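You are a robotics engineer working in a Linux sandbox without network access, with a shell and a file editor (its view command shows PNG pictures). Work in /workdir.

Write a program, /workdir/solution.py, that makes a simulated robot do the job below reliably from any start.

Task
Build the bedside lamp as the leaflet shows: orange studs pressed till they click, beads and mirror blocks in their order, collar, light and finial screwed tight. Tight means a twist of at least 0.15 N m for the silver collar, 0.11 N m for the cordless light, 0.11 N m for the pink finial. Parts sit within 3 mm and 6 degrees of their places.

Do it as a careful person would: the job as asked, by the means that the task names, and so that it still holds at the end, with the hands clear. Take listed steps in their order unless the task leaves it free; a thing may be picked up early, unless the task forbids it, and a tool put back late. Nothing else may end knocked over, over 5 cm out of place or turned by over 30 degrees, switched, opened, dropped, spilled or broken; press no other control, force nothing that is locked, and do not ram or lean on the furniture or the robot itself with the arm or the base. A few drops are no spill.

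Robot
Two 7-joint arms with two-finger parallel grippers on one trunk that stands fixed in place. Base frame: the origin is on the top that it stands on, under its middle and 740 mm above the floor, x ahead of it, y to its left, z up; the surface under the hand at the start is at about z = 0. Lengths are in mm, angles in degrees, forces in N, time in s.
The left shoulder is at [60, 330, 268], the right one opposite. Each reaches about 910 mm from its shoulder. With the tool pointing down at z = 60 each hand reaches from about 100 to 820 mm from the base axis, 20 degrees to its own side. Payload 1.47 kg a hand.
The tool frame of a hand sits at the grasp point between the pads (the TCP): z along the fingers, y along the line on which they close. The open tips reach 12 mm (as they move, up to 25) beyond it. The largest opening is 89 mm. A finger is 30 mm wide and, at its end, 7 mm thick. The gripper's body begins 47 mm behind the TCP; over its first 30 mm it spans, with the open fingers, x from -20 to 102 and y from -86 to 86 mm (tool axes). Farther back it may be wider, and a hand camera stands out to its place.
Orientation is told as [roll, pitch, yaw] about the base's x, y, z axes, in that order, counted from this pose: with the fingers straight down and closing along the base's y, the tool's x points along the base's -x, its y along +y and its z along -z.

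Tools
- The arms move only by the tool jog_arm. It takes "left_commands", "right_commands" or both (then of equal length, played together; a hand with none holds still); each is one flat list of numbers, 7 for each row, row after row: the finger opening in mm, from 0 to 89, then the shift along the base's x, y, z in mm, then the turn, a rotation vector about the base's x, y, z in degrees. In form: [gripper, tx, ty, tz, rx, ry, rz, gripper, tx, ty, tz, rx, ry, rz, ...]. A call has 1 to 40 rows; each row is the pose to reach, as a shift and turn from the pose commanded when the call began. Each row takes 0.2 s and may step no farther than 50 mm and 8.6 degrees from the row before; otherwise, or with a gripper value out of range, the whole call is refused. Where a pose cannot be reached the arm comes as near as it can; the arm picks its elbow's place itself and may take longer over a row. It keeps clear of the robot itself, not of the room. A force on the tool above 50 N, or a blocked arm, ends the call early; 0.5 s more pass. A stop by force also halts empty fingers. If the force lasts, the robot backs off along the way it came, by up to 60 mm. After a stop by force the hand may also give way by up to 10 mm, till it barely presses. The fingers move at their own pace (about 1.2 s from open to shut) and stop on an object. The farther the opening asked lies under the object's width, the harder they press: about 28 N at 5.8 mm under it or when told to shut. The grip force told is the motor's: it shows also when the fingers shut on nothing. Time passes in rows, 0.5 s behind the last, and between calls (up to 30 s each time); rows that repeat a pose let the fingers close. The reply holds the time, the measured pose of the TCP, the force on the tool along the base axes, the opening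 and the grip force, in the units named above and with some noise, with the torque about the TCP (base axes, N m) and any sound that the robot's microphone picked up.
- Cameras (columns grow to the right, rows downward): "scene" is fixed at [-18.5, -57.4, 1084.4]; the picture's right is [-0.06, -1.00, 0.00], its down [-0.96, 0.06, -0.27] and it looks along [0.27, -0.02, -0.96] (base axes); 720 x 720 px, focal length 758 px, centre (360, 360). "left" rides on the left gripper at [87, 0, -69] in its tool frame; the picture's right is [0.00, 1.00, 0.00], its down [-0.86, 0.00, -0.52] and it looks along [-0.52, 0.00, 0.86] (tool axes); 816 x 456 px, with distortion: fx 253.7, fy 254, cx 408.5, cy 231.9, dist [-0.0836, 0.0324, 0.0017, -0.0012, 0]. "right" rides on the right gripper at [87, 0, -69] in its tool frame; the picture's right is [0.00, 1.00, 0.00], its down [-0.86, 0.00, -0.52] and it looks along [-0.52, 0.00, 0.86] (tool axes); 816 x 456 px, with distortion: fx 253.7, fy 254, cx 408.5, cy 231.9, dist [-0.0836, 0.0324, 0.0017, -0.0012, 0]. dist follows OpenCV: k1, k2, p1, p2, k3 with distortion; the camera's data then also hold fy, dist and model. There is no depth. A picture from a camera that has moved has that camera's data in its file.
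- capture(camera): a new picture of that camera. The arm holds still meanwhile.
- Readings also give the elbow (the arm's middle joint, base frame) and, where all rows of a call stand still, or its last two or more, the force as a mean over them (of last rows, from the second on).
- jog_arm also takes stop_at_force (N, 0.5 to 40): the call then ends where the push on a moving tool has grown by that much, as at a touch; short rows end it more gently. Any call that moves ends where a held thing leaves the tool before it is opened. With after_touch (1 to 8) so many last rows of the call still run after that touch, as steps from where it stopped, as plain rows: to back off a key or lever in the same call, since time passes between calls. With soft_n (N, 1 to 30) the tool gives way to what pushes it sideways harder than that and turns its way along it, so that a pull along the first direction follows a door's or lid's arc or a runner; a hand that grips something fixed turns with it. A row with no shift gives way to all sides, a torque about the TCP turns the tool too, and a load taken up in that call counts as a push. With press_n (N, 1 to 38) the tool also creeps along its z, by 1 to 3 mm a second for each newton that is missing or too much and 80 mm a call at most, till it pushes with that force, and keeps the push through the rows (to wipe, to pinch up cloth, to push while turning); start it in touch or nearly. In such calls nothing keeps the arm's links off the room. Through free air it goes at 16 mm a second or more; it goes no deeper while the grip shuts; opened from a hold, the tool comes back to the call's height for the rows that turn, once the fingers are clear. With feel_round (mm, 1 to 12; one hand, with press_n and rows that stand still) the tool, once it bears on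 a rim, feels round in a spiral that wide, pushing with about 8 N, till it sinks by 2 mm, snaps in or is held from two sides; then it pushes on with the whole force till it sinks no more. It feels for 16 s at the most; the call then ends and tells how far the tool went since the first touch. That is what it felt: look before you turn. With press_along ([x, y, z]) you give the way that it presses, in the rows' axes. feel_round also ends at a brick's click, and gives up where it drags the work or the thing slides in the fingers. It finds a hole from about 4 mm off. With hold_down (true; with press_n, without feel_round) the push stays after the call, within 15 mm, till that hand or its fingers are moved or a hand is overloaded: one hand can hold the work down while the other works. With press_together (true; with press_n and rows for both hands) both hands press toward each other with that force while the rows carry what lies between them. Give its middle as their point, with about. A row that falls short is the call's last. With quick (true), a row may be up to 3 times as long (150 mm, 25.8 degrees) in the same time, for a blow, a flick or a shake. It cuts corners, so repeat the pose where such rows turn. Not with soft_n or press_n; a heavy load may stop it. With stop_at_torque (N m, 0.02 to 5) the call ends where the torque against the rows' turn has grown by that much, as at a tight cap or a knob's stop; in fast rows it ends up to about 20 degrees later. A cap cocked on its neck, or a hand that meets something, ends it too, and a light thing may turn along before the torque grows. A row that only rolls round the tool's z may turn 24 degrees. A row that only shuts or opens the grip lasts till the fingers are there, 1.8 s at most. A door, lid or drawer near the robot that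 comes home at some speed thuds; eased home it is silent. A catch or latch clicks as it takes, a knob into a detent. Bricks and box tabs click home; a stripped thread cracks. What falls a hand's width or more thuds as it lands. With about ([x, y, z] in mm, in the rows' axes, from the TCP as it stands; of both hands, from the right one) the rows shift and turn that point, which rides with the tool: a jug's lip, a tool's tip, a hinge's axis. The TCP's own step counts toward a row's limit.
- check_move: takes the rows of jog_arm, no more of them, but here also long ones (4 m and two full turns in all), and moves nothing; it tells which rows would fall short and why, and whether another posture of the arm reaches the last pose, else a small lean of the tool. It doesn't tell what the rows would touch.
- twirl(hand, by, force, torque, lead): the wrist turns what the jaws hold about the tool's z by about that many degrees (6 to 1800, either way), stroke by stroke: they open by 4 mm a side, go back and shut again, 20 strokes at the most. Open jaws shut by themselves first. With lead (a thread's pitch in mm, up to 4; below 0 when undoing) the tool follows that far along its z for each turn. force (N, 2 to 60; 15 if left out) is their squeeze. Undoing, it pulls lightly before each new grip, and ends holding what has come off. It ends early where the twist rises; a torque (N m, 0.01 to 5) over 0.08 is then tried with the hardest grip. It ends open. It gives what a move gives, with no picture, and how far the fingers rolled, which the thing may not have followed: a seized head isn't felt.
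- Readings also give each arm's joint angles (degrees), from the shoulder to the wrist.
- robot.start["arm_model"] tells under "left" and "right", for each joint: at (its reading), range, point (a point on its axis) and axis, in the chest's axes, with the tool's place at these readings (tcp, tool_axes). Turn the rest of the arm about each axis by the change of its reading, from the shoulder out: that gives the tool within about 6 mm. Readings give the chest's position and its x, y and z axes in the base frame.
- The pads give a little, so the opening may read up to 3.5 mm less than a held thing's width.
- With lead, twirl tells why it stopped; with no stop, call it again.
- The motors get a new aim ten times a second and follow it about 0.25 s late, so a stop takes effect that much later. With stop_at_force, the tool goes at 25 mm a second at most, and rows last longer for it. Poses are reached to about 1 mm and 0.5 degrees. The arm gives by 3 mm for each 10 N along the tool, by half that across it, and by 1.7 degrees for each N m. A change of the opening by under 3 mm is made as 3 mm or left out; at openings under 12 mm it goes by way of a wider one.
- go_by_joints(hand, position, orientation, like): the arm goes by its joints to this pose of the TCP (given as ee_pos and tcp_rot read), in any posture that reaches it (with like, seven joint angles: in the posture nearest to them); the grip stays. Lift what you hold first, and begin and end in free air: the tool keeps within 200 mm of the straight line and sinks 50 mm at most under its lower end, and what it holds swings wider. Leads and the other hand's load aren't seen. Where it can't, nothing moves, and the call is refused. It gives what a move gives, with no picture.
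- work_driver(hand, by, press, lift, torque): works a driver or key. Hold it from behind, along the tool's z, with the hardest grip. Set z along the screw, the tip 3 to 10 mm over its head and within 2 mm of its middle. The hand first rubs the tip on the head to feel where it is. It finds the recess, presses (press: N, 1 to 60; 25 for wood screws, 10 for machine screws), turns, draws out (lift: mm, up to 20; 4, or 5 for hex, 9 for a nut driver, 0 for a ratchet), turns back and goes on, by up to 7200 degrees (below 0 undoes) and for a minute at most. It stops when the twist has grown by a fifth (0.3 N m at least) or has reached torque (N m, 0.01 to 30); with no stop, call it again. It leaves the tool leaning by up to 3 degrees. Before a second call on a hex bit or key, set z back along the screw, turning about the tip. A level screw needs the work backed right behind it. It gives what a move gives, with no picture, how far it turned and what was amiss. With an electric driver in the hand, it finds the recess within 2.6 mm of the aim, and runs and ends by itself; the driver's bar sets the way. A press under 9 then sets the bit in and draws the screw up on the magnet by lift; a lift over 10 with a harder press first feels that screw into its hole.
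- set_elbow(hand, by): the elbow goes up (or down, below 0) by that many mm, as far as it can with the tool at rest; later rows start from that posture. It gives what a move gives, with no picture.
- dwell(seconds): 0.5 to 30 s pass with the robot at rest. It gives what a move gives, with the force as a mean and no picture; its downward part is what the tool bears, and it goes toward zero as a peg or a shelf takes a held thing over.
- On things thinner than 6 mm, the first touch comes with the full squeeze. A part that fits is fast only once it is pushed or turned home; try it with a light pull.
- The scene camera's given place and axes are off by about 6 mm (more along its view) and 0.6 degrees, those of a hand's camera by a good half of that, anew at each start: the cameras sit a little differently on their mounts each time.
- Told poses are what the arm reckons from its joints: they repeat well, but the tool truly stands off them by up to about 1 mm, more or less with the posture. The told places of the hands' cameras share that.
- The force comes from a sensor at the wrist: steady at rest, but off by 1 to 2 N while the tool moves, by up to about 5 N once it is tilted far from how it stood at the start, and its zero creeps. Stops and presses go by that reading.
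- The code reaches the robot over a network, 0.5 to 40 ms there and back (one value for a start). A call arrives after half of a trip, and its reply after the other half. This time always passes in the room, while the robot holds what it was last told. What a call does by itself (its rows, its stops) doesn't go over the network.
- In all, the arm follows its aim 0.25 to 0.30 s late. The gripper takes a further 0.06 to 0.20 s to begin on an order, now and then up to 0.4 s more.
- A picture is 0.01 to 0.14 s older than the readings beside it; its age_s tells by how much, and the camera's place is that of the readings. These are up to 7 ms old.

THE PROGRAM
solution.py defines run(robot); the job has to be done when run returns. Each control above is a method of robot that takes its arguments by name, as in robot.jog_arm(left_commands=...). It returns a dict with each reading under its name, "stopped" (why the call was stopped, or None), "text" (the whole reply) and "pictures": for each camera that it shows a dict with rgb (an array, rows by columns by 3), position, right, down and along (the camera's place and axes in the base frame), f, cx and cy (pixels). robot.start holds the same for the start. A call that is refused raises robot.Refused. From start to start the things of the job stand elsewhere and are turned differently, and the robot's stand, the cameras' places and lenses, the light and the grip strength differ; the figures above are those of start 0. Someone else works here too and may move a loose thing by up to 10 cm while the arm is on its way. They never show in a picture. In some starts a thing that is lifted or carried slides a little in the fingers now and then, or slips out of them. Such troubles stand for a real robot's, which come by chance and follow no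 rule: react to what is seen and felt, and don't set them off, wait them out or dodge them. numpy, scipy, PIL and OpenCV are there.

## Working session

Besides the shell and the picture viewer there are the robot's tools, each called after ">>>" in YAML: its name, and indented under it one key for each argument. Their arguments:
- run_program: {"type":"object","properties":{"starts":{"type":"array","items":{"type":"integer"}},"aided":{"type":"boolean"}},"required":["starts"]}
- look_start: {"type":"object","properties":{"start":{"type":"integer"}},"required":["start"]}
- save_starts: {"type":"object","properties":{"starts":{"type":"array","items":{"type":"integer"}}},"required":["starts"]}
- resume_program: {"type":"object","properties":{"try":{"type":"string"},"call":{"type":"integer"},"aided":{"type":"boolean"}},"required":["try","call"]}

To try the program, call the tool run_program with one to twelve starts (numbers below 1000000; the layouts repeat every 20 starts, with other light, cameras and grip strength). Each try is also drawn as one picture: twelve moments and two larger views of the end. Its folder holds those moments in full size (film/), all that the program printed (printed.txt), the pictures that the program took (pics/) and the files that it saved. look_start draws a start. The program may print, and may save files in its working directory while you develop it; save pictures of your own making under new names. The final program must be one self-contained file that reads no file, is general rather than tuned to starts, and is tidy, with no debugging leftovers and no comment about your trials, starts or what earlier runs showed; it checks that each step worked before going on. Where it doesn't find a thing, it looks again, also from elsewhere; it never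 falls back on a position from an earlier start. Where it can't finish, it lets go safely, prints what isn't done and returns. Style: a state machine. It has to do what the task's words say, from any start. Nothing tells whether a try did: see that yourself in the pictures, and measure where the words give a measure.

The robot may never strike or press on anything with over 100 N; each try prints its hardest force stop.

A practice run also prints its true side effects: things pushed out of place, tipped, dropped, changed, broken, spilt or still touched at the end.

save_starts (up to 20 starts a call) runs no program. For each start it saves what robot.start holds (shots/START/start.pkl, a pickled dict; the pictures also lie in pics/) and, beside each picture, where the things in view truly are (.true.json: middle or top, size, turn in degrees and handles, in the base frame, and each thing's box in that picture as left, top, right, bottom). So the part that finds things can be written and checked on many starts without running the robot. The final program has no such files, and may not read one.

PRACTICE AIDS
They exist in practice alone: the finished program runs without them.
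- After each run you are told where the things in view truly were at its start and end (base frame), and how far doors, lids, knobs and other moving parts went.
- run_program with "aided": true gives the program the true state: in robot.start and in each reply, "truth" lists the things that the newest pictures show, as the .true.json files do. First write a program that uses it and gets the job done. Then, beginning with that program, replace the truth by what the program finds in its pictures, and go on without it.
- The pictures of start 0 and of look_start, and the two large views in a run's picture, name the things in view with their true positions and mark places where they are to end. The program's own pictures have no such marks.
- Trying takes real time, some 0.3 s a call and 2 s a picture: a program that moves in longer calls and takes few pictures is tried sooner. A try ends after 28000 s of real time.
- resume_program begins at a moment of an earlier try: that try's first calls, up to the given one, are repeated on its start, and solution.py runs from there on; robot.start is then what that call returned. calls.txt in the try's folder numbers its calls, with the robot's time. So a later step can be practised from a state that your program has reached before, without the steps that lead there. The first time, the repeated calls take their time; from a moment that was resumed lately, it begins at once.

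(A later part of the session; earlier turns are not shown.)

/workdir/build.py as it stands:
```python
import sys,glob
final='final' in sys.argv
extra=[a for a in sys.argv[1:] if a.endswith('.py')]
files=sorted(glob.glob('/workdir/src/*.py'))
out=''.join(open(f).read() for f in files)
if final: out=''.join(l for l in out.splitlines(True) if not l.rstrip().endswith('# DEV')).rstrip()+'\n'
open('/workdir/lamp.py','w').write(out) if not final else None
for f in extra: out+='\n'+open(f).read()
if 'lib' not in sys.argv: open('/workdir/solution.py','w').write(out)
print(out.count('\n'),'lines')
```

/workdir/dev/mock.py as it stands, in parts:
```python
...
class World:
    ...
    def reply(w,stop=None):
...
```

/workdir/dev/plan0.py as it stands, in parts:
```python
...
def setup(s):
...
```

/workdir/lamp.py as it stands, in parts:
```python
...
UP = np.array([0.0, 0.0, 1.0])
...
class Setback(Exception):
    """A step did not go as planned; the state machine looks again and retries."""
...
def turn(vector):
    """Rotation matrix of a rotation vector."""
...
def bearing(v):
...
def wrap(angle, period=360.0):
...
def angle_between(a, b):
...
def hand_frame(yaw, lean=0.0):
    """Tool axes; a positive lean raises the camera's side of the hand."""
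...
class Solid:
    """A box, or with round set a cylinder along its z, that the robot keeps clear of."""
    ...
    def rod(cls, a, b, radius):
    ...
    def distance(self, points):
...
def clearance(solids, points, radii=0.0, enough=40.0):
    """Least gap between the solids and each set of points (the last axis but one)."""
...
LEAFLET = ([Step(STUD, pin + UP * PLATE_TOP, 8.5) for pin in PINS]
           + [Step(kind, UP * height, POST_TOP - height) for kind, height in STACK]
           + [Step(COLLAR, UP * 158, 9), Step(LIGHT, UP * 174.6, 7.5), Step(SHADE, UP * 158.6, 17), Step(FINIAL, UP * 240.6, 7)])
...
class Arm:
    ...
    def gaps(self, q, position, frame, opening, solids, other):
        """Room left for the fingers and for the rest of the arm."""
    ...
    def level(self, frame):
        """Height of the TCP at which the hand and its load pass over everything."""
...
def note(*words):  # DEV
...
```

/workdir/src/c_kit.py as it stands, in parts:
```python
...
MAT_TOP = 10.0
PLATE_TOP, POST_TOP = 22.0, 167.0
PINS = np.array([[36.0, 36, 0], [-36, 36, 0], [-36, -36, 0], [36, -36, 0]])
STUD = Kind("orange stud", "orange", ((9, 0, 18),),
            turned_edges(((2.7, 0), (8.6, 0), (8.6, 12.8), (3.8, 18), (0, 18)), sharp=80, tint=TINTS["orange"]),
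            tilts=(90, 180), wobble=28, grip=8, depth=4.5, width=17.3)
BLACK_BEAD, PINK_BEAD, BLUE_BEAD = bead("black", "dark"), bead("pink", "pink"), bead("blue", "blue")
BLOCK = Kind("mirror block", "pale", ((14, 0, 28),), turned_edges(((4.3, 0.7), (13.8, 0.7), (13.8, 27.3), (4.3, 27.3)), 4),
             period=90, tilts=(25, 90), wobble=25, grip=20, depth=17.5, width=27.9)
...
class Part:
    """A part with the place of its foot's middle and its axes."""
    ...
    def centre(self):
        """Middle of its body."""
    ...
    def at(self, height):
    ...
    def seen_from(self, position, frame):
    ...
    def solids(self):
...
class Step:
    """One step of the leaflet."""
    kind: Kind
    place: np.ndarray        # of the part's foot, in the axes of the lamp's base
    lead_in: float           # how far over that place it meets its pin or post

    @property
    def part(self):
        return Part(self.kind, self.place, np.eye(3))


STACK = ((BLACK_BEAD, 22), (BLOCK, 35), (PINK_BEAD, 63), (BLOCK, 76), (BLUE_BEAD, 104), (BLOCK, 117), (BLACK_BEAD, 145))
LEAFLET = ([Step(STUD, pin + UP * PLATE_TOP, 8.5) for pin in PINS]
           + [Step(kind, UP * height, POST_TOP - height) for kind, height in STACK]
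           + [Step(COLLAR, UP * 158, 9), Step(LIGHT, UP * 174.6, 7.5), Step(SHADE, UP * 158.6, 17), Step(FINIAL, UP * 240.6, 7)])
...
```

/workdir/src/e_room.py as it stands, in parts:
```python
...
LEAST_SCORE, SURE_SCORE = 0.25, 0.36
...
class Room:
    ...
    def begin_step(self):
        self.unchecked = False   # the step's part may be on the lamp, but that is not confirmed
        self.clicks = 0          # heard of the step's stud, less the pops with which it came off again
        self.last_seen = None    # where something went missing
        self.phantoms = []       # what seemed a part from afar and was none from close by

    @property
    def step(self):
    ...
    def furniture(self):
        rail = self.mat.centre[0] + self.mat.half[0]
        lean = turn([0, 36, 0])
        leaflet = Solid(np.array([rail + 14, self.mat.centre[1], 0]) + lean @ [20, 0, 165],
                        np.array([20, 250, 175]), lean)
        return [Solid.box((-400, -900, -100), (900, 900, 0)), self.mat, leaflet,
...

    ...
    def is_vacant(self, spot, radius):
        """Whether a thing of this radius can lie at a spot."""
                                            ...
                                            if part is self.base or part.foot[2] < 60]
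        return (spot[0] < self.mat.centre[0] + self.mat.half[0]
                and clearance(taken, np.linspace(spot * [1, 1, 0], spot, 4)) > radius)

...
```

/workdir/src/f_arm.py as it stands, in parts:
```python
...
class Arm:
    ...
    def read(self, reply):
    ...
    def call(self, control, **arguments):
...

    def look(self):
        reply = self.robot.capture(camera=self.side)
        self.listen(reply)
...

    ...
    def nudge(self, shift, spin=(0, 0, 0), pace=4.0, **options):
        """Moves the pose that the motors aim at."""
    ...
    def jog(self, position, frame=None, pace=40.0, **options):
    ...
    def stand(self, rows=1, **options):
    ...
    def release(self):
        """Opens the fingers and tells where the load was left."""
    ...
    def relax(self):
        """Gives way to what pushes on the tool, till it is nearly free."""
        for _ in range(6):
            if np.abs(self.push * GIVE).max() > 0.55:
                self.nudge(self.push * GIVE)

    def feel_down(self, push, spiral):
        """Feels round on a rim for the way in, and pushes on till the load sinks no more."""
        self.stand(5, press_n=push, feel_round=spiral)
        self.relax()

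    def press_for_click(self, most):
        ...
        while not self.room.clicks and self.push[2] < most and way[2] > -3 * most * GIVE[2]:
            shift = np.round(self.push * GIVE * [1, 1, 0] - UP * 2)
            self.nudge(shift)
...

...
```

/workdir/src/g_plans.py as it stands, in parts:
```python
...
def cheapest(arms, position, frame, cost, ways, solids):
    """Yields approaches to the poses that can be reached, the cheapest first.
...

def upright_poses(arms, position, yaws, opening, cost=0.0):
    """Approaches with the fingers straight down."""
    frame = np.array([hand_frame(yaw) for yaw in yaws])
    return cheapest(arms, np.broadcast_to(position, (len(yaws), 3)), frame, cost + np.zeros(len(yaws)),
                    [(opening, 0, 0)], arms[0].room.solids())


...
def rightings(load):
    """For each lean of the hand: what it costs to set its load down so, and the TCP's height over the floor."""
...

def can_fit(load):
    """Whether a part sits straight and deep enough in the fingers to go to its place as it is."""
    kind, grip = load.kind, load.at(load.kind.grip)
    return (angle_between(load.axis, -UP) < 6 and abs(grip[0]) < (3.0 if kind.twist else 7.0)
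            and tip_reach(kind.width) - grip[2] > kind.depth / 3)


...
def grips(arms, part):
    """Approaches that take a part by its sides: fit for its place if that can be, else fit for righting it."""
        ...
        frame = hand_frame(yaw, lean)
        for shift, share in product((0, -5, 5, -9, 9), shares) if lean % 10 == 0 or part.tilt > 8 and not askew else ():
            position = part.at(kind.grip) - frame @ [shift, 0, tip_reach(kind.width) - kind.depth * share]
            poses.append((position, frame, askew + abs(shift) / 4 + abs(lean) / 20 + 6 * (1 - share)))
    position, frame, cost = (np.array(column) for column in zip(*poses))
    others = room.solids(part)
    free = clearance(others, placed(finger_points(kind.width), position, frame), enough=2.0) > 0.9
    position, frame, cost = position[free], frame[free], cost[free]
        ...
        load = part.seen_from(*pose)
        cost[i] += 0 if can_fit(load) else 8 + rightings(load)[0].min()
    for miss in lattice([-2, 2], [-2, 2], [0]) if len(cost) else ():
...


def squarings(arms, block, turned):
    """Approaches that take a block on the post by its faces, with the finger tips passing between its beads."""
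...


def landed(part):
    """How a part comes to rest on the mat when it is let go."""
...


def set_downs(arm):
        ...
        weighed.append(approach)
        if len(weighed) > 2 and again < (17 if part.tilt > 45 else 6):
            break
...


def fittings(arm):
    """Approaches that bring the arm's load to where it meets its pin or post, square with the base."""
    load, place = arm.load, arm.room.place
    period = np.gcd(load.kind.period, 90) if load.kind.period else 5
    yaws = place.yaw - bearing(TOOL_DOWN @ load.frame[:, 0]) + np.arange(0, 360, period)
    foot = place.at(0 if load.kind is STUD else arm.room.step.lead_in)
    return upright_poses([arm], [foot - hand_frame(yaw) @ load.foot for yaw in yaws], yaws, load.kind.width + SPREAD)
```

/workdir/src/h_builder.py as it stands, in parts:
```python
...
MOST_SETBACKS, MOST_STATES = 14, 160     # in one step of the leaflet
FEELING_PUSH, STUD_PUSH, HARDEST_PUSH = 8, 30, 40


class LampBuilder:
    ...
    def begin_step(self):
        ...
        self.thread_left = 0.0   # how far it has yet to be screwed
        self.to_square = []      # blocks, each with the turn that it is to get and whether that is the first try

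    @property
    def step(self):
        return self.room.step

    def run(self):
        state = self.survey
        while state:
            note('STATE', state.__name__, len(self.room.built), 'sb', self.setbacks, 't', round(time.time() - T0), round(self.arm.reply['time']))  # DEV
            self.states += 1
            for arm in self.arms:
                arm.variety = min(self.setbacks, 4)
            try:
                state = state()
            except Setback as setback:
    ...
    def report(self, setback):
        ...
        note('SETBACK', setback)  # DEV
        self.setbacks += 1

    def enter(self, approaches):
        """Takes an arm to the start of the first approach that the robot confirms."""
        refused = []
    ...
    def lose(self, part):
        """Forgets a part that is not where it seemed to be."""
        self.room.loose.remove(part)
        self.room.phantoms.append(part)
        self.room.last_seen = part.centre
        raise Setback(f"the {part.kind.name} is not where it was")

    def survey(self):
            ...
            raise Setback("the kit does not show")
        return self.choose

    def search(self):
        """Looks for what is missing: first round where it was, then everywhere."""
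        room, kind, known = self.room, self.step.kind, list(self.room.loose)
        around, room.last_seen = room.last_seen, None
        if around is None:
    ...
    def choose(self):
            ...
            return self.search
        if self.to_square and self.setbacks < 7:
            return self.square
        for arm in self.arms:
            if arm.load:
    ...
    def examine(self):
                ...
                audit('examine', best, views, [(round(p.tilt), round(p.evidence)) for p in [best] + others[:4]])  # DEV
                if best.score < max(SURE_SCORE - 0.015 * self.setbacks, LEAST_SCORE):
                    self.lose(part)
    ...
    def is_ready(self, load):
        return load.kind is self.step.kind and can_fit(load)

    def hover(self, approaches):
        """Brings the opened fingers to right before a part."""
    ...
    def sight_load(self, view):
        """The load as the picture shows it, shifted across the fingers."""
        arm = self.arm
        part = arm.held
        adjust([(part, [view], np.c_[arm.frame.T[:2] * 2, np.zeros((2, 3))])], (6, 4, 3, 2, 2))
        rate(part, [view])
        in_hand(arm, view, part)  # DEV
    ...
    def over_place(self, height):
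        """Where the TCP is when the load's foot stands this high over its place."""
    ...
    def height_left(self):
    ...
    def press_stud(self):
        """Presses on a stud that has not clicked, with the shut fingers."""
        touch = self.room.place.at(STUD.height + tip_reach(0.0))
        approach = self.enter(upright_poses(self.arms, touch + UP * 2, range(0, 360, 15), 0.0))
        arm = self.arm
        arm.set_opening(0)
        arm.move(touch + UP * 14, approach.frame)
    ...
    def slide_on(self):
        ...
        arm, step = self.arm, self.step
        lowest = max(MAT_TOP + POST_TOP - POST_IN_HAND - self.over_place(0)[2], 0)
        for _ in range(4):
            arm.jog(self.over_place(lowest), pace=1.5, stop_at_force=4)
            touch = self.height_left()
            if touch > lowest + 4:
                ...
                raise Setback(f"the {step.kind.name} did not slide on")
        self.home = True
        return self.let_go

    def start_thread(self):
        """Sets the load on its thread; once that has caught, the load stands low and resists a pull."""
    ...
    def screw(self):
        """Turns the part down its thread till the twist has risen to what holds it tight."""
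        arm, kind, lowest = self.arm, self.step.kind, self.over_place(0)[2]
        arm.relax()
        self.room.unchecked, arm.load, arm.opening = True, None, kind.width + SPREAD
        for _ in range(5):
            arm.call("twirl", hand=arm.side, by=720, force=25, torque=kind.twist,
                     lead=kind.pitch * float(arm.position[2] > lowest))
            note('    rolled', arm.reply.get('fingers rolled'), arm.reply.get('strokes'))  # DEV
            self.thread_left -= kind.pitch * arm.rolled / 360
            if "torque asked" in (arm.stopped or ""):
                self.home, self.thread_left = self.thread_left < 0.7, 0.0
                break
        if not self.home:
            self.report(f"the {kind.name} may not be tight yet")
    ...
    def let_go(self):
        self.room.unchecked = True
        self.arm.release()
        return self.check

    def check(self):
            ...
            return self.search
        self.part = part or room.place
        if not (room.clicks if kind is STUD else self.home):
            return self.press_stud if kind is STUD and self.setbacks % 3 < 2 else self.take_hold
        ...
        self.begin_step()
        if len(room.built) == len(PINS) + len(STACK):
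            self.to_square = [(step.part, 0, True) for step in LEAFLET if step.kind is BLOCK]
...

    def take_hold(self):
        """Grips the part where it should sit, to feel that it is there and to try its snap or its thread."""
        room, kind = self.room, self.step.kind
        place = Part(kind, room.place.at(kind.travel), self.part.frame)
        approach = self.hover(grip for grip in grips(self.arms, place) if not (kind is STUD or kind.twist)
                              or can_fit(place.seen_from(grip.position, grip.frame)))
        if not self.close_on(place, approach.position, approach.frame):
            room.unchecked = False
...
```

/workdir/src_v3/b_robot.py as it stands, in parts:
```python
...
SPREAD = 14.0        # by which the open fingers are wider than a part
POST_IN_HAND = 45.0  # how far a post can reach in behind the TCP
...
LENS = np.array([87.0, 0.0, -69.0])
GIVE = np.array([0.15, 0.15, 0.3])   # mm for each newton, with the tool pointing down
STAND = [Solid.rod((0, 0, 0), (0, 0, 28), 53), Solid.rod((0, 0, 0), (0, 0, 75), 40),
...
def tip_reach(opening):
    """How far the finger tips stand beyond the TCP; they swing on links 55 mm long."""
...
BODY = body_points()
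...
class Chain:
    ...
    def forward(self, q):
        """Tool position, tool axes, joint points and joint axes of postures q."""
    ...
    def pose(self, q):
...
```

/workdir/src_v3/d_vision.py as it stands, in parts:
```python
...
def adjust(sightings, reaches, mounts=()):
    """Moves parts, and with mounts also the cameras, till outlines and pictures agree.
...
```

```bash
cd /workdir && cp -r src src_v4
python3 - <<'EOF'
import re
def sub(f,a,b,n=1):
    s=open(f).read(); assert s.count(a)>=1,(f,a); 
    if n==1: assert s.count(a)==1,(f,a,s.count(a))
    open(f,'w').write(s.replace(a,b))
K='src/c_kit.py'
sub(K,"""    lead_in: float           # how far over that place it meets its pin or post
""","""    lead_in: float           # how far over that place it meets its pin or post
    lean: float = 0.0        # of the hand, so that the post passes it and no block is spun by a fall
""")
sub(K,"""STACK = ((BLACK_BEAD, 22), (BLOCK, 35), (PINK_BEAD, 63), (BLOCK, 76), (BLUE_BEAD, 104), (BLOCK, 117), (BLACK_BEAD, 145))
""","""STACK = ((BLACK_BEAD, 22, 0), (BLOCK, 35, 35), (PINK_BEAD, 63, 35), (BLOCK, 76, 35), (BLUE_BEAD, 104, 0), (BLOCK, 117, 0),
         (BLACK_BEAD, 145, 0))
""")
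sub(K,"[Step(kind, UP * height, POST_TOP - height) for kind, height in STACK]","[Step(kind, UP * height, POST_TOP - height, lean) for kind, height, lean in STACK]")
sub(K,"PLATE_TOP, POST_TOP = 22.0, 167.0","PLATE_TOP, POST_TOP, POST_RADIUS = 22.0, 167.0, 4.0")
R='src/e_room.py'
sub(R,"""        self.phantoms = []       # what seemed a part from afar and was none from close by
""","""        self.phantoms = []       # what seemed a part from afar and was none from close by
        self.may_lean = True     # the hand has not yet failed at the step's lean
""")
sub(R,"""    @property
    def lamp(self):
""","""    @property
    def lean(self):
        \"\"\"Of the hand that fits the step's part.\"\"\"
        return self.step.lean * self.may_lean

    @property
    def rail(self):
        \"\"\"How far ahead the mat ends, at the rail before the leaflet.\"\"\"
        return self.mat.centre[0] + self.mat.half[0]

    @property
    def lamp(self):
""")
sub(R,"""        rail = self.mat.centre[0] + self.mat.half[0]
        lean = turn([0, 36, 0])
""","""        rail, lean = self.rail, turn([0, 36, 0])
""")
sub(R,"""        return (spot[0] < self.mat.centre[0] + self.mat.half[0]
                and clearance(taken, np.linspace(spot * [1, 1, 0], spot, 4)) > radius)""","""        return spot[0] < self.rail and clearance(taken, np.linspace(spot * [1, 1, 0], spot, 4)) > radius""")
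A='src/f_arm.py'
sub(A,"""    def look(self):
""","""    @property
    def give(self):
        \"\"\"By how much that force has bent the arm.\"\"\"
        return self.frame @ (GIVE * (self.push @ self.frame))

    def look(self):
""")
sub(A,"""            if np.abs(self.push * GIVE).max() > 0.55:
                self.nudge(self.push * GIVE)""","""            if np.abs(self.give).max() > 0.55:
                self.nudge(self.give)""")
sub(A,"self.stand(5, press_n=push, feel_round=spiral)","self.stand(5, press_n=push, feel_round=spiral, press_along=[0, 0, -1])")
sub(A,"np.round(self.push * GIVE * [1, 1, 0] - UP * 2)","np.round(self.give * [1, 1, 0] - UP * 2)")
sub('src/b_robot.py',"# mm for each newton, with the tool pointing down","# mm for each newton along the tool's axes")
P='src/g_plans.py'
s=open(P).read()
a=s.index('def squarings'); b=s.index('def landed'); s=s[:a]+s[b:]; open(P,'w').write(s)
sub(P,'''def upright_poses(arms, position, yaws, opening, cost=0.0):
    """Approaches with the fingers straight down."""
    frame = np.array([hand_frame(yaw) for yaw in yaws])
    return cheapest(arms, np.broadcast_to(position, (len(yaws), 3)), frame, cost + np.zeros(len(yaws)),
                    [(opening, 0, 0)], arms[0].room.solids())
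''','''def from_above(arms, point, held_at, frames, opening):
    """Approaches that lower a point, given in the tool frame, onto a point of the room."""
    frames = np.array(frames)
    return cheapest(arms, point - frames @ held_at, frames, np.zeros(len(frames)), [(opening, 0, 0)], arms[0].room.solids())
''')
sub(P,'''def can_fit(load):
    """Whether a part sits straight and deep enough in the fingers to go to its place as it is."""
    kind, grip = load.kind, load.at(load.kind.grip)
    return (angle_between(load.axis, -UP) < 6 and abs(grip[0]) < (3.0 if kind.twist else 7.0)
            and tip_reach(kind.width) - grip[2] > kind.depth / 3)
''','''def can_fit(load, room):
    """Whether a part sits straight and deep enough in the fingers to go to its place as it is."""
    kind, grip = load.kind, load.at(load.kind.grip)
    if angle_between(load.axis, UP @ hand_frame(0, room.lean)) > 6 or tip_reach(kind.width) - grip[2] < kind.depth / 4:
        return False
    if room.lean:
        return abs(grip[0]) < 12 and Solid.rod(load.foot, load.at(room.step.lead_in), POST_RADIUS).distance(BODY).min() > 4.5
    return abs(grip[0]) < (3.0 if kind.twist else 7.0)
''')
sub(P,"""        for shift, share in product((0, -5, 5, -9, 9), shares) if lean % 10 == 0 or part.tilt > 8 and not askew else ():
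""","""        tried = lean % 10 == 0 or lean == room.lean or part.tilt > 8 and not askew
        for shift, share in product((0, -5, 5, -9, 9), shares) if tried else ():
""")
sub(P,"askew + abs(shift) / 4 + abs(lean) / 20 + 6 * (1 - share)","askew + abs(shift) / 4 + abs(lean - room.lean) / 20 + 6 * (1 - share)")
sub(P,"enough=2.0) > 0.9","enough=2.0) > 0.7")
sub(P,"cost[i] += 0 if can_fit(load) else 8 + rightings(load)[0].min()","cost[i] += 0 if can_fit(load, room) else 8 + room.lean / 6 + rightings(load)[0].min()")
sub(P,"again < (17 if part.tilt > 45 else 6)","again < (17 if part.tilt > 45 else 6) + room.lean / 6")
s=open(P).read()
a=s.index('def fittings'); s=s[:a]+'''def fittings(arm):
    """Approaches that bring the arm's load to its pin or post, square with the base."""
    load, room = arm.load, arm.room
    period = np.gcd(load.kind.period, 90) if load.kind.period else 5
    yaws = room.place.yaw - bearing(hand_frame(0, room.lean) @ load.frame[:, 0]) + np.arange(0, 360, period)
    foot = room.place.at(0 if load.kind is STUD or room.lean else room.step.lead_in)
    return from_above([arm], foot, load.foot, [hand_frame(yaw, room.lean) for yaw in yaws], load.kind.width + SPREAD)
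'''
open(P,'w').write(s)
H='src/h_builder.py'
sub(H,"""        self.to_square = []      # blocks, each with the turn that it is to get and whether that is the first try
""","")
sub(H,"""        self.setbacks += 1

    def enter""","""        self.setbacks += 1
        self.room.may_lean = self.setbacks < 7

    def enter""")
sub(H,"""        self.room.last_seen = part.centre
        raise Setback(f"the {part.kind.name} is not where it was")""","""        self.room.last_seen = part.centre if len(self.room.phantoms) % 2 else None
        raise Setback(f"the {part.kind.name} is not where it was")""")
sub(H,'''"""Forgets a part that is not where it seemed to be."""''','''"""Forgets a part that is not where it seemed to be; it is looked for near by and everywhere in turn."""''')
sub(H,"""        if self.to_square and self.setbacks < 7:
            return self.square
""","")
sub(H,"if best.score < max(SURE_SCORE - 0.015 * self.setbacks, LEAST_SCORE):","if best.score < max(SURE_SCORE - 0.015 * self.setbacks, LEAST_SCORE) or best.centre[0] > self.room.rail:")
sub(H,"and can_fit(load)","and can_fit(load, self.room)")
sub(H,'''        """The load as the picture shows it, shifted across the fingers."""
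        arm = self.arm
        part = arm.held
        adjust([(part, [view], np.c_[arm.frame.T[:2] * 2, np.zeros((2, 3))])], (6, 4, 3, 2, 2))
''','''        """The load as the picture shows it, shifted sideways."""
        arm = self.arm
        part = arm.held
        adjust([(part, [view], np.eye(2, 6) * 2)], (6, 4, 3, 2, 2))
''')
sub(H,'''        touch = self.room.place.at(STUD.height + tip_reach(0.0))
        approach = self.enter(upright_poses(self.arms, touch + UP * 2, range(0, 360, 15), 0.0))
        arm = self.arm
''','''        frames = [hand_frame(yaw) for yaw in range(0, 360, 15)]
        approach = self.enter(from_above(self.arms, self.room.place.at(STUD.height + 2), UP * tip_reach(0.0), frames, 0.0))
        arm, touch = self.arm, approach.position - UP * 2
''')
sub(H,'''        lowest = max(MAT_TOP + POST_TOP - POST_IN_HAND - self.over_place(0)[2], 0)
        for _ in range(4):
            arm.jog(self.over_place(lowest), pace=1.5, stop_at_force=4)
''','''        lowest = 0 if self.room.lean else max(MAT_TOP + POST_TOP - POST_IN_HAND - self.over_place(0)[2], 0)
        for _ in range(5):
            arm.jog(arm.position + UP * (lowest - self.height_left()), pace=1.5, stop_at_force=4)
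''')
sub(H,'''        self.home = True
        return self.let_go

    def start_thread''','''        self.home = not step.kind.square or self.height_left() < 4
        return self.let_go

    def start_thread''')
sub(H,'''        arm, kind, lowest = self.arm, self.step.kind, self.over_place(0)[2]
        arm.relax()
        self.room.unchecked, arm.load, arm.opening = True, None, kind.width + SPREAD
        for _ in range(5):
            arm.call("twirl", hand=arm.side, by=720, force=25, torque=kind.twist,
                     lead=kind.pitch * float(arm.position[2] > lowest))
            note('    rolled', arm.reply.get('fingers rolled'), arm.reply.get('strokes'))  # DEV
            self.thread_left -= kind.pitch * arm.rolled / 360
            if "torque asked" in (arm.stopped or ""):
                self.home, self.thread_left = self.thread_left < 0.7, 0.0
                break
''','''        arm, kind, seat = self.arm, self.step.kind, self.over_place(0)[2]
        arm.relax()
        self.room.unchecked, arm.load, arm.opening = True, None, kind.width + SPREAD
        height = arm.position[2]
        for _ in range(5):
            arm.call("twirl", hand=arm.side, by=720, force=25, torque=kind.twist, lead=kind.pitch * float(height > seat))
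            note('    rolled', arm.reply.get('fingers rolled'), arm.reply.get('strokes'))  # DEV
            advance = kind.pitch * arm.rolled / 360
            self.thread_left, height = self.thread_left - advance, max(height - advance, seat)
            if "torque asked" in (arm.stopped or ""):
                self.home, self.thread_left = self.thread_left < 0.7, 0.0
            if arm.stopped:
                break
            if abs(height - arm.position[2]) > 1.5:
                arm.nudge(UP * (height - arm.position[2]), stop_at_force=5)
''')
sub(H,'''        self.room.unchecked = True
        self.arm.release()
        return self.check
''','''        self.room.unchecked = True
        self.part = self.arm.release()
        return self.check
''')
sub(H,'''        self.part = part or room.place
        if not (room.clicks''','''        released, self.part = self.part, part or room.place
        if kind.square and self.home and self.setbacks < 10 and (abs(self.askew(released)) > 2.5 or abs(self.askew(self.part)) > 10):
            self.home = False
            self.report(f"the {kind.name} stands askew")
        if not (room.clicks''')
s=open(H).read()
a=s.index('        if len(room.built) == len(PINS) + len(STACK):'); b=s.index('    def take_hold')
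s=s[:a]+'''        return self.choose

    def askew(self, block):
        return wrap(block.yaw - self.room.base.yaw, 90)

'''+s[b:]; open(H,'w').write(s)
sub(H,'''        """Grips the part where it should sit, to feel that it is there and to try its snap or its thread."""
        room, kind = self.room, self.step.kind
        place = Part(kind, room.place.at(kind.travel), self.part.frame)
        approach = self.hover(grip for grip in grips(self.arms, place) if not (kind is STUD or kind.twist)
                              or can_fit(place.seen_from(grip.position, grip.frame)))
''','''        """Grips the part where it should sit: to feel it there, to turn a block square or to try a snap or thread."""
        room, kind = self.room, self.step.kind
        correction = np.clip(self.askew(self.part), -MOST_SQUARING, MOST_SQUARING) * kind.square
        place = Part(kind, room.place.at(kind.travel), turn(-UP * correction) @ self.part.frame)
        approach = self.hover(grip for grip in grips(self.arms, place) if not (kind is STUD or kind.twist)
                              or can_fit(place.seen_from(grip.position, grip.frame), room))
''')
sub(H,"FEELING_PUSH, STUD_PUSH, HARDEST_PUSH = 8, 30, 40\n","FEELING_PUSH, STUD_PUSH, HARDEST_PUSH = 8, 30, 40\nMOST_SQUARING = 13     # by which shutting the fingers can turn a block\n")
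EOF
grep -n "SLIDING\|SETTLING\|FIXED\|TUMBLING" src/d_vision.py | head; cat dev/plan0.py; cat dev/mock.py | head -80
```

```text
165:FIXED = np.zeros((0, 6))
166:SLIDING = np.diag([3.0, 3, 0, 0, 0, 3])[[0, 1, 5]]
167:SETTLING = np.diag([3.0, 3, 1, 0, 0, 3])[[0, 1, 2, 5]]
168:TUMBLING = np.diag([3.0, 3, 3, 6, 6, 6])
import sys; sys.path.insert(0,'/workdir')
from data import *
import json,time
import os; FLIP=int(os.environ.get('FLIP',0))
class Fake:
    def __init__(s,st): s.start=st
def setup(s):
    st=pickle.load(open(f'/workdir/shots/{s}/start.pkl','rb')); b=LampBuilder(Fake(st)); room=b.room
    things=json.load(open(f'/workdir/shots/{s}/pics/000_scene.true.json'))['things']
    for t in things:
        if t['name'] not in KINDS: continue
        k=KINDS[t['name']]; c=np.array(t['centre'],float)
        if k is BASE: room.base=Part(k,np.array([c[0],c[1],10.]),upright_frame(UP,t['yaw'])); continue
        ang=t['yaw']+FLIP if not 5<t['tilt']<60 else 180
        p=resting(k,c,t['foot_top_z'][0],t['tilt'] if t['tilt']>3 else 0,ang); room.loose.append(p)
    lo,hi=pickle.load(open('/workdir/dev/mats.pkl','rb'))[s]
    if lo[0]==120: lo,hi={5:((191,-388),(511,478)),6:((142,-500),(462,366)),13:((142,-388),(462,478))}.get(s,((191,-520),(511,440)))
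    room.mat=Solid.box((*lo,-10),(*hi,10))
    return b
def way(arm,found,tag,out):
    if not found: return
    arm.other.joints=arm.other.home; arm.width=50
    n=[]
    def go(q): arm.joints=q; n.append(1)
    arm.go_by_joints=go; arm.rise=lambda:None
    if not hasattr(arm,'started'): arm.joints=arm.home; arm.started=1
    try: arm.travel(found[0].entry)
    except Setback: out.append('   NOWAY %s %s %s'%(tag,arm.joints.round(),found[0].entry.round())); arm.joints=found[0].entry
    STAGES.append(len(n))
STAGES=[]
if __name__=='__main__':
  for s in map(int,sys.argv[1:]):
    b=setup(s); room=b.room; out=[]; t0=time.time()
    for step in LEAFLET:
        part=next((p for p in room.loose if p.kind is step.kind),None); line=''
        if not part: room.built.append(step.part); continue
        for n in range(4):
            v=next(viewpoints([b.arms[int(part.foot[1]<0)]],part.centre if part.kind is not SHADE else part.at(79),100,[],room.solids(part),part),None)
            if not v: line+=' NOVIEW'
            g=list(islice(grips(b.arms,part),6))
            if not g: line+=' NOGRIP %s T%d'%(part.foot.round(),part.tilt); room.loose.remove(part); arm=None; break
            way(g[0].arm,g,'grip',out); a=g[0]; arm=a.arm; arm.load=part.seen_from(a.position,a.frame); room.loose.remove(part)
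            lean=np.degrees(np.arcsin(a.frame[2,0]))
            if a.cost>7 and (a.cost>15 or part.tilt>5): line+=' [%s T%d %s lean%d x%.0f op%d c%.0f n%d]'%(part.foot[:2].round().astype(int),part.tilt,arm.side[0],lean,arm.load.at(part.kind.grip)[0],a.opening-part.kind.width,a.cost,len(g))
            if can_fit(arm.load): break
            d=list(islice(set_downs(arm),1))
            if not d: line+=' NODOWN'; arm.load=arm=None; break
            way(arm,d,'down',out); q=arm.load.moved(d[0].position,d[0].frame); arm.load=None
            if line: line+=' down(lean%d tilt%d fall%.0f c%.0f)'%(np.degrees(np.arcsin(d[0].frame[2,0])),q.tilt,q.bottom-10,d[0].cost)
            part=landed(q); room.loose.append(part)
        if arm and arm.load:
            f=list(fittings(arm)); way(arm,f,'fit',out); arm.load=None
            if not f or f[0].cost>5: line+=' FIT n%d c%.0f'%(len(f),f[0].cost if f else 0)
        room.built.append(Part(step.kind,step.place,np.eye(3))); room.loose=[p for p in room.loose if step.kind is not SHADE or apart(p.foot,room.base.foot)>140]
        if line: out.append('   '+step.kind.name.split()[-1]+line)
    print(s,room.base.foot,round(time.time()-t0),np.bincount(STAGES)); print('\n'.join(out),flush=True)
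"""Kinematic mock with truth-based vision: exercises the state machine's branches."""
import sys; sys.path.insert(0,'/workdir'); sys.path.insert(0,'/workdir/dev')
import os,collections
from plan0 import *
import lamp
class Refused(Exception): pass
class World:
    Refused=Refused
    def __init__(w,s,p):
        b=setup(s); w.start=pickle.load(open(f'/workdir/shots/{s}/start.pkl','rb')); w.start.setdefault('time',0); w.p=p; w.r=np.random.default_rng(s+int(os.environ.get('SEED',0)))
        w.mat,w.base,w.parts=b.room.mat,b.room.base,b.room.loose; w.on=[]; w.fast=set()
        have=collections.Counter(q.kind for q in w.parts)
        for i,k in enumerate((collections.Counter(st.kind for st in LEAFLET)-have).elements()): w.parts.append(resting(k,np.array([260+40*i,-200.,0]),10))
        w.A={a.side:dict(c=a.chain,q=a.joints.copy(),w=88.8,held=None,F=np.zeros(3),deep=0) for a in b.arms}; w.heard=None; w.t=0
    def luck(w,f=1): return w.r.random()<w.p*f
    def things(w):
        return w.parts+w.on+[w.base]+[a['held'].moved(*a['c'].pose(a['q'])) for a in w.A.values() if a['held']]
    def true(w,part,within):
        T=[t for t in w.things() if t.kind.name==part.kind.name and np.linalg.norm(t.centre-part.centre)<within]
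        return min(T,key=lambda t:np.linalg.norm(t.centre-part.centre)) if T else None
    def reply(w,stop=None):
        w.t+=1; r=dict(stopped=stop,text='',time=w.t,heard=w.heard); w.heard=None
        for s,a in w.A.items():
            p,f=a['c'].pose(a['q']); r.update({s+'_ee_pos':p,s+'_tcp_rot':Rotation.from_matrix(f@TOOL_DOWN).as_euler('xyz',degrees=True),s+'_joint angles':a['q'],s+'_contact_force':a['F'],s+'_grip_width':a['w']})
        return r
    def goto(w,a,p,f):
        p0,f0=a['c'].pose(a['q']); v=turn_between(f0,f)
        for s in np.linspace(0,1,5)[1:]: a['q']=a['c'].follow(a['q'][None],(p0+(p-p0)*s)[None],(turn(v*s)@f0)[None],5)[0][0]
    def seat(w,part):
        for st in LEAFLET:
            pl=st.part.moved(w.base.foot,w.base.frame)
            if st.kind is part.kind and apart(pl.foot,part.foot)<4 and part.foot[2]<pl.foot[2]+st.lead_in+30 and not any(pl.is_same(o) for o in w.on): return st,pl
        return None,None
    def drop(w,a,slip=False):
        part=a['held'].moved(*a['c'].pose(a['q'])); a['held']=None; st,pl=w.seat(part)
        if st and part.foot[2]<pl.foot[2]+st.lead_in and not (part.kind is STUD and id(st) not in w.fast and w.luck(3)): w.on.append(pl); return
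        if st or slip: part=resting(part.kind,np.array([w.r.uniform(230,420),w.r.uniform(-300,300),0]),10) if slip else resting(part.kind,w.base.foot+heading(w.r.uniform(0,360))*100,10)
        w.parts.append(landed(part))
    def jog_arm(w,left_commands=None,right_commands=None,stop_at_force=None,press_n=None,feel_round=None):
        a=w.A['left' if left_commands else 'right']; rows=np.reshape(left_commands or right_commands,(-1,7)); assert len(rows)<=40
        d=np.diff(np.vstack([np.zeros(7),rows]),axis=0); assert np.linalg.norm(d[:,1:4],axis=1).max()<=50 and np.linalg.norm(d[:,4:],axis=1).max()<=8.6
        row=rows[-1]; p,f=a['c'].pose(a['q']); stop=None; goal=p+row[1:4]-UP*(a['deep']+(80 if press_n else 0)); floor=-1e3
        if a['held']:
            part=a['held'].moved(p,f); st,pl=w.seat(part)
            if st:
                floor=max(p[2]-(part.foot[2]-pl.foot[2])+(3.5 if st.kind.twist and id(st) not in w.fast else 0),130 if st.kind is not STUD else 0)
                if part.foot[2]>pl.foot[2]+st.lead_in-.5 and w.luck(1 if press_n else 8): floor=p[2]-(part.foot[2]-pl.foot[2])+st.lead_in
                elif press_n and st.kind is STUD and not w.luck(5): w.fast.add(id(st)); w.heard=None if w.luck(2) else 'snap'
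                elif stop_at_force and row[3]>0 and id(st) in w.fast: return w.reply('force')
        elif a['w']<2:
            for st,pl in [(st,st.part.moved(w.base.foot,w.base.frame)) for st in LEAFLET[:4]]:
                if apart(pl.foot,p)<5 and any(pl.is_same(o) for o in w.on):
                    floor=pl.foot[2]+18+tip_reach(0)
                    if floor-goal[2]>7 and id(st) not in w.fast: w.fast.add(id(st)); w.heard='snap'
        a['deep']=0
        if goal[2]<floor:
            if stop_at_force or press_n: stop='force'
            else: a['deep']=floor-goal[2]
            goal[2]=floor
        a['F']=UP*a['deep']/0.3; w.goto(a,goal,turn(row[4:])@f); p,f=a['c'].pose(a['q'])
        if a['held'] and row[0]>a['held'].kind.width: w.drop(a)
        if not a['held']:
            was,a['w']=a['w'],row[0]
            for L in (w.parts,w.on):
                for t in list(L):
                    g=t.seen_from(p,f).at(t.kind.grip)
                    if row[0]<5<was and abs(g[1])<6 and abs(g[0])<14 and -8<g[2]<30 and not a['held']: a['held']=t.seen_from(p,f); L.remove(t); a['w']=t.kind.width
        return w.reply(stop)
    def go_by_joints(w,hand,position,orientation,like):
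        a=w.A[hand]
        if w.luck(.5): raise Refused('no')
        a['q']=np.array(like)
        if a['held'] and w.luck(): w.drop(a,True); a['w']=0
        if w.luck(.15) and w.parts:
            i=w.r.integers(len(w.parts)); t=w.parts[i]; c=np.clip(t.centre+heading(w.r.uniform(0,360))*70,[220,-350,0],[420,350,99])
            if all(apart(c,o.centre)>t.kind.radius+o.kind.radius*1.4+15 for o in w.parts+[w.base] if o is not t): w.parts[i]=resting(t.kind,c,10,90*(t.tilt>45),t.yaw)
        if w.luck(.03):
            d=heading(w.r.uniform(0,360))*30
            for t in w.on+[w.base]: t.foot=t.foot+d
        return w.reply()
```

```bash
cd /workdir && export OMP_NUM_THREADS=1 OPENBLAS_NUM_THREADS=1; sed -i 's/if can_fit(arm.load): break/if can_fit(arm.load,room):\n                if room.lean: line+=" {%s c%.0f g%s}"%(arm.side[0],a.cost,arm.load.at(part.kind.grip).round())\n                break/' dev/plan0.py; sed -i 's/if not f or f\[0\].cost>5:/if not f or f[0].cost>5 or room.lean:/; s/press_n=None,feel_round=None/press_n=None,feel_round=None,press_along=None/' dev/plan0.py dev/mock.py; python3 build.py lib; (python3 dev/plan0.py 0 1 2 3 4 5 6 7 8 9 > /tmp/p0.txt &  python3 dev/plan0.py 10 11 12 13 14 15 16 17 18 19 > /tmp/p1.txt; wait); cat /tmp/p0.txt /tmp/p1.txt | grep -v "^   light\|^   stud\|^   shade\|^   finial\|^   collar" | cut -c1-200
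```

```text
1859 lines
Still running in the background as job /tmp/bash_jobs.1000/dbf7efc3fe64 (pid 8236).
```

```bash
cat /tmp/bash_jobs.1000/dbf7efc3fe64/stdout | sed -E 's/ +/ /g' | cut -c1-170 | head -110; cat /tmp/bash_jobs.1000/dbf7efc3fe64/stderr | tail -5
```

```text
1859 lines
0 [392. -53. 10.] 78 [ 0 33 5]
 block {r c3 g[-0. -0. 13.]} FIT n3 c4
 bead {l c8 g[-9. 0. 23.]} FIT n64 c3
 block {r c4 g[ 0. 0. 13.]} FIT n3 c3
 bead [[ 186 -154] T27 l lean-10 x-0 op14 c14 n6] down(lean10 tilt7 fall-0 c6)
1 [366. 56. 10.] 46 [ 0 63 9]
 block {l c4 g[-0. 0. 13.]} FIT n4 c4
 bead {l c9 g[-9. -0. 23.]} FIT n66 c4
 block {r c3 g[-0. 0. 13.]} FIT n4 c3
2 [395. -30. 10.] 49 [ 0 93 13]
 block {r c3 g[ 0. -0. 13.]} FIT n4 c4
 bead [[188 260] T34 l lean-29 x9 op14 c27 n6] down(lean-40 tilt23 fall0 c14) {r c7 g[-9. 0. 23.]} FIT n66 c3
 block {r c3 g[ 0. -0. 13.]} FIT n4 c3
3 [393. 17. 10.] 65 [ 0 124 18]
 block {r c4 g[ 0. 0. 13.]} FIT n4 c4
 bead {r c6 g[-0. 0. 23.]} FIT n65 c2
 block {l c6 g[-5. 0. 17.]} FIT n4 c4
4 [317. -78. 10.] 57 [ 0 151 25]
 block {r c4 g[ 0. 0. 13.]} FIT n4 c4
 bead {l c7 g[-9. 0. 23.]} FIT n65 c4
 block {r c4 g[-0. 0. 13.]} FIT n4 c3
5 [323. 43. 10.] 46 [ 0 180 28]
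 block {l c4 g[-0. -0. 13.]} FIT n4 c4
 bead {r c8 g[-9. 0. 23.]} FIT n65 c4
 block {l c4 g[-0. 0. 13.]} FIT n4 c3
6 [ 265. -105. 10.] 86 [ 0 217 31]
 block {r c4 g[ 0. 0. 13.]} FIT n4 c4
 bead {r c9 g[-9. 0. 23.]} FIT n50 c4
 block {l c4 g[-0. -0. 13.]} FIT n4 c3
 bead [[ 87 -14] T0 l lean-19 x5 op14 c18 n6] down(lean-14 tilt5 fall-0 c5)
7 [378. 78. 10.] 55 [ 0 249 37]
 bead [[219 272] T0 l lean-19 x9 op14 c16 n6] down(lean-14 tilt5 fall0 c5)
 block {r c4 g[ 0. 0. 13.]} FIT n4 c4
 bead {l c9 g[-9. 0. 23.]} FIT n66 c4
 block {l c4 g[ 0. -0. 13.]} FIT n4 c3
8 [409. -20. 10.] 46 [ 0 280 40]
 block {r c3 g[ 0. 0. 13.]} FIT n2 c4
 bead {r c7 g[-9. 0. 23.]} FIT n65 c3
 block {r c4 g[-0. -0. 13.]} FIT n3 c3
9 [310. -77. 10.] 60 [ 0 315 43]
 block {r c4 g[ 0. 0. 13.]} FIT n4 c4
 bead {l c8 g[-9. 0. 23.]} FIT n65 c3
 block {r c4 g[-0. 0. 13.]} FIT n4 c4
10 [269. 36. 10.] 106 [ 0 34 10]
 bead [[ 56 152] T0 r lean-10 x0 op14 c16 n6] down(lean-10 tilt0 fall0 c7)
 block {l c4 g[-0. 0. 13.]} FIT n4 c4
 bead {l c9 g[-9. 0. 23.]} FIT n61 c4
 block {r c4 g[ 0. 0. 13.]} FIT n3 c3
 bead [[86 29] T0 r lean-10 x-5 op14 c18 n6] down(lean-5 tilt4 fall-0 c6)
11 [314. 32. 10.] 63 [ 0 65 15]
 bead [[249 349] T0 l lean-19 x9 op14 c15 n6] down(lean-14 tilt5 fall0 c7)
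 block {r c3 g[ 0. 0. 13.]} FIT n4 c4
 bead [[183 189] T24 l lean14 x-5 op14 c7 n6] {l c7 g[-5. -0. 20.]} FIT n66 c3
 block {r c4 g[-0. 0. 13.]} FIT n4 c3
 bead [[ 86 192] T0 l lean-29 x9 op14 c17 n6] down(lean-25 tilt4 fall0 c4)
12 [440. 137. 10.] 53 [ 0 95 21]
 block {l c4 g[ 0. -0. 13.]} FIT n4 c4
 bead {l c8 g[-9. 0. 23.]} FIT n66 c4
 block {r c4 g[ 0. 0. 13.]} FIT n2 c3
13 [315. 91. 10.] 84 [ 0 133 25]
 bead [[193 395] T0 l lean-30 x9 op14 c17 n6] down(lean-25 tilt4 fall-0 c6)
 block NOGRIP [483. 253. 10.] T0
 bead {r c7 g[-9. -0. 23.]} FIT n64 c3
 block {l c11 g[-9. 0. 17.]} FIT n4 c5
 bead [[205 273] T0 l lean-19 x9 op14 c17 n6] down(lean-14 tilt5 fall0 c6)
 block [[464 -6] T0 l lean10 x-9 op14 c17 n6] down(lean10 tilt0 fall-1 c6)
14 [423. 99. 10.] 39 [ 0 163 29]
 block {l c4 g[-0. 0. 13.]} FIT n3 c4
 bead {r c7 g[-9. -0. 23.]} FIT n56 c3
 block {l c4 g[-0. -0. 13.]} FIT n3 c3
15 [ 428. -118. 10.] 39 [ 0 191 33]
 block {r c3 g[ 0. 0. 13.]} FIT n3 c4
 bead {l c5 g[ 5. 0. 21.]} FIT n50 c2
 block {r c4 g[-0. 0. 13.]} FIT n3 c3
 bead [[186 -19] T29 l lean25 x-5 op14 c8 n6]
16 [398. 130. 10.] 65 [ 1 223 37 1]
 block {r c4 g[-0. 0. 13.]} FIT n3 c4
 NOWAY fit [-54. 20. 116. 140. -31. 17. 10.] [ 61. -0. -8. 131. -4. 14. 5.]
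 bead {r c7 g[-9. 0. 23.]} FIT n54 c3
 block {l c4 g[ 0. 0. 13.]} FIT n4 c3
 bead [[182 268] T24 l lean-25 x9 op14 c17 n6] down(lean-35 tilt14 fall0 c7)
17 [438. 51. 10.] 56 [ 1 259 39 1]
 block {r c4 g[-0. 0. 13.]} FIT n4 c4
 bead {l c8 g[-9. -0. 23.]} FIT n65 c4
 block {r c4 g[ 0. -0. 13.]} FIT n4 c3
 bead [[181 212] T30 l lean-19 x9 op14 c18 n6] down(lean-35 tilt15 fall0 c6)
18 [354. -92. 10.] 70 [ 1 291 45 1]
 block {r c4 g[ 0. 0. 13.]} FIT n4 c4
 bead {r c7 g[-9. 0. 23.]} FIT n66 c4
 block {r c3 g[-0. -0. 13.]} FIT n4 c3
19 [357. 93. 10.] 41 [ 1 322 48 1]
 block {l c4 g[ 0. 0. 13.]} FIT n4 c4
 bead {l c8 g[-9. 0. 23.]} FIT n65 c4
 block {l c4 g[-0. 0. 13.]} FIT n4 c3
```

```bash
cd /workdir && export OMP_NUM_THREADS=1 OPENBLAS_NUM_THREADS=1; sed -n 60,135p src/b_robot.py; cat > dev/t1.py <<'EOF'
import sys; sys.path.insert(0,'/workdir'); sys.path.insert(0,'/workdir/dev')
from plan0 import *
b=setup(16); room=b.room
room.built=[s.part for s in LEAFLET[:6]]
part=next(p for p in room.loose if p.kind is PINK_BEAD); print(part.foot)
for a in islice(grips(b.arms,part),6): print(a.arm.side,a.cost,a.entry.round(),a.position.round(),a.arm.chain.pose(a.entry)[0].round(),bearing(-a.frame[:,0]))
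a=next(grips(b.arms,part)); arm=a.arm; arm.load=part.seen_from(a.position,a.frame); room.loose.remove(part); arm.other.joints=arm.other.home; arm.width=31
f=list(fittings(arm))
for g in f[:1]:
    q=np.linspace(a.entry,g.entry,14); position,frame,_,_=arm.chain.forward(q); other=arm.other.solids(arm.other.joints)
    print(position.round()); print(np.round(arm.gaps(q,position,frame,31,room.solids(),other))); print((position[:,2]-arm.level(frame)+28).round())
EOF
python3 dev/t1.py
```

```text
        self.points = np.array(model["point"], float) + origin
        self.axes = unit(np.array(model["axis"], float))
        self.tcp = np.array(model["tcp"], float) + origin
        self.frame = Rotation.from_matrix(np.array(model["tool_axes"], float).T).as_matrix()
        self.cross = np.array([np.cross(np.eye(3), axis) for axis in self.axes])
        self.shoulder = self.points[0]
        self.foot = foot = self.shoulder * [1, 1, 0]
        self.column = [Solid.rod(foot, foot + UP * 90, 68), Solid.rod(foot, self.shoulder + UP * 45, 58),
                       Solid.box(foot + [-105, -30, 0], foot + [0, 30, 70])]

    def forward(self, q):
        """Tool position, tool axes, joint points and joint axes of postures q."""
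        angles = np.radians(q - self.at)[..., None, None]
        frame, shift = np.tile(np.eye(3), (len(q), 1, 1)), np.zeros((len(q), 3))
        points, axes = [], []
        for i, cross in enumerate(self.cross):
            points.append(frame @ self.points[i] + shift)
            axes.append(frame @ self.axes[i])
            frame = frame @ (np.eye(3) + np.sin(angles[:, i]) * cross + (1 - np.cos(angles[:, i])) * (cross @ cross))
            shift = points[i] - frame @ self.points[i]
        return frame @ self.tcp + shift, frame @ self.frame, np.stack(points, 1), np.stack(axes, 1)

    def pose(self, q):
        position, frame, _, _ = self.forward(q[None])
        return position[0], frame[0]

    def follow(self, q, position, frame, steps=4, settle=False):
        """Least joint motion to a pose, as the robot does it; settle also raises the elbow."""
        q = np.array(q, float)
        for step in range(steps + 1):
            at, axes, points, spins = self.forward(q)
            error = np.c_[(position - at) / 300, np.radians(turn_between(axes, frame))]
            if step == steps:
                return q, np.abs(error).max(1) < 0.004
            jacobian = np.concatenate([np.cross(spins, at[:, None] - points) / 300, spins], 2)
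            flipped = np.swapaxes(jacobian, 1, 2)
            inverse = jacobian @ np.linalg.inv(flipped @ jacobian + 1e-4 * np.eye(6))
            move = (inverse @ error[..., None])[..., 0]
            if settle and step < steps - 3:
                wish = np.radians(-q * [0, 0, 0.4, 0, 0.1, 0, 0])[..., None]
                move += (wish - inverse @ (flipped @ wish))[..., 0]
            q += np.degrees(move * np.minimum(1, 0.5 / (np.abs(move).max(1, keepdims=True) + 1e-9)))
            if settle:
                q[:, 6] = wrap(q[:, 6])
                q[:, :6] = np.clip(q[:, :6], self.low[:6], self.high[:6])

    def solve(self, position, frame):
        """Elbow-up postures for an array of poses, and which of them reach their pose."""
        wrist = position - frame[:, :, 2] * 200 - self.shoulder
        q = np.tile([0.0, -10.0, 0.0, 120.0, 0.0, 60.0, 0.0], (len(position), 1))
        q[:, 0] = np.degrees(np.arctan2(wrist[:, 1], wrist[:, 0])) * self.axes[0, 2]
        _, axes, _, spins = self.forward(q)
        roll = np.einsum("ni,ni->n", np.cross(axes[:, :, 1], frame[:, :, 1]), spins[:, 6])
        q[:, 6] = np.degrees(np.arctan2(roll, np.einsum("ni,ni->n", axes[:, :, 1], frame[:, :, 1])))
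        return self.follow(q, position, frame, 22, settle=True)

    def slack(self, q):
        """Degrees left to the nearest joint limit or to a stretched elbow."""
        return np.minimum(np.minimum(q - self.low, self.high - q).min(-1), q[..., 3] - 30)

    def links(self, q):
        """Centres of the balls that wrap the arm's links, from the shoulder to the flange."""
        points = self.forward(q)[2]
        shoulder, elbow, wrist, flange = points[:, 1], points[:, 3], points[:, 5], points[:, 6]
        return np.stack([shoulder + (elbow - shoulder) * s for s in (0.25, 0.5, 0.75, 1)]
                        + [elbow + (wrist - elbow) * s for s in (0.2, 0.4, 0.6, 0.8, 1)]
                        + [wrist + (flange - wrist) * s for s in (0.55, 1)], 1)


def hand_outlines(opening):
    """The convex pieces of the gripper that show in its camera's picture, in the tool frame."""
    tip, inner = tip_reach(opening), opening / 2
    finger = np.vstack([lattice([-14, 14], [inner, inner + 7], [tip]),
                        lattice([-16, 16], [inner, inner + 14], [tip - 12, tip - 48])])
    link = np.vstack([lattice([-17, 17], [inner, inner + 30], [tip - 44]), lattice([-17, 17], [25, 90], [-60])])
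    return [finger, link, finger * [1, -1, 1], link * [1, -1, 1], lattice([-24, 24], [-52, 52], [-47, -80])]
[278. 139.  10.]
right 6.9994506958827705 [-54.  20. 116. 140. -31.  17.  10.] [277. 134.  40.] [277. 134. 237.] -105.00000000000001
right 7.471254835596354 [ 80.   3.  -2. 118. -41.  58. 100.] [272. 139.  40.] [272. 139. 237.] 180.0
right 7.578069362866316 [ 76.  -2.  -1. 126. -44.  46.  88.] [273. 138.  40.] [273. 138. 237.] -165.00000000000003
left 7.675365781654269 [ 63. -22.   1. 139. -28.  85. 133.] [275. 134.  40.] [275. 134. 237.] -120.00000000000001
right 7.698314707832537 [ 70.  -6.   1. 132. -43.  34.  73.] [273. 136.  40.] [273. 136. 237.] -149.99999999999997
left 7.70068580097643 [ 65. -29.   2. 146. -32.  79. 123.] [274. 135.  40.] [274. 135. 237.] -135.0
[[277. 134. 237.]
 [280. 134. 211.]
 [284. 133. 188.]
 [290. 131. 168.]
 [298. 128. 153.]
 [307. 126. 143.]
 [318. 123. 139.]
 [329. 122. 140.]
 [341. 121. 146.]
 [353. 122. 158.]
 [365. 123. 174.]
 [376. 124. 193.]
 [386. 125. 215.]
 [395. 126. 237.]]
[[35. 35. 35. 35. 35. 35. 35. 29. 18.  7. -2. -0. 13. 33.]
 [40. 40. 40. 40. 40. 40. 40. 40. 39. 40. 40. 40. 40. 40.]]
[ 28.   1. -22. -43. -58. -68. -73. -72. -65. -53. -37. -17.   5.  28.]
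```

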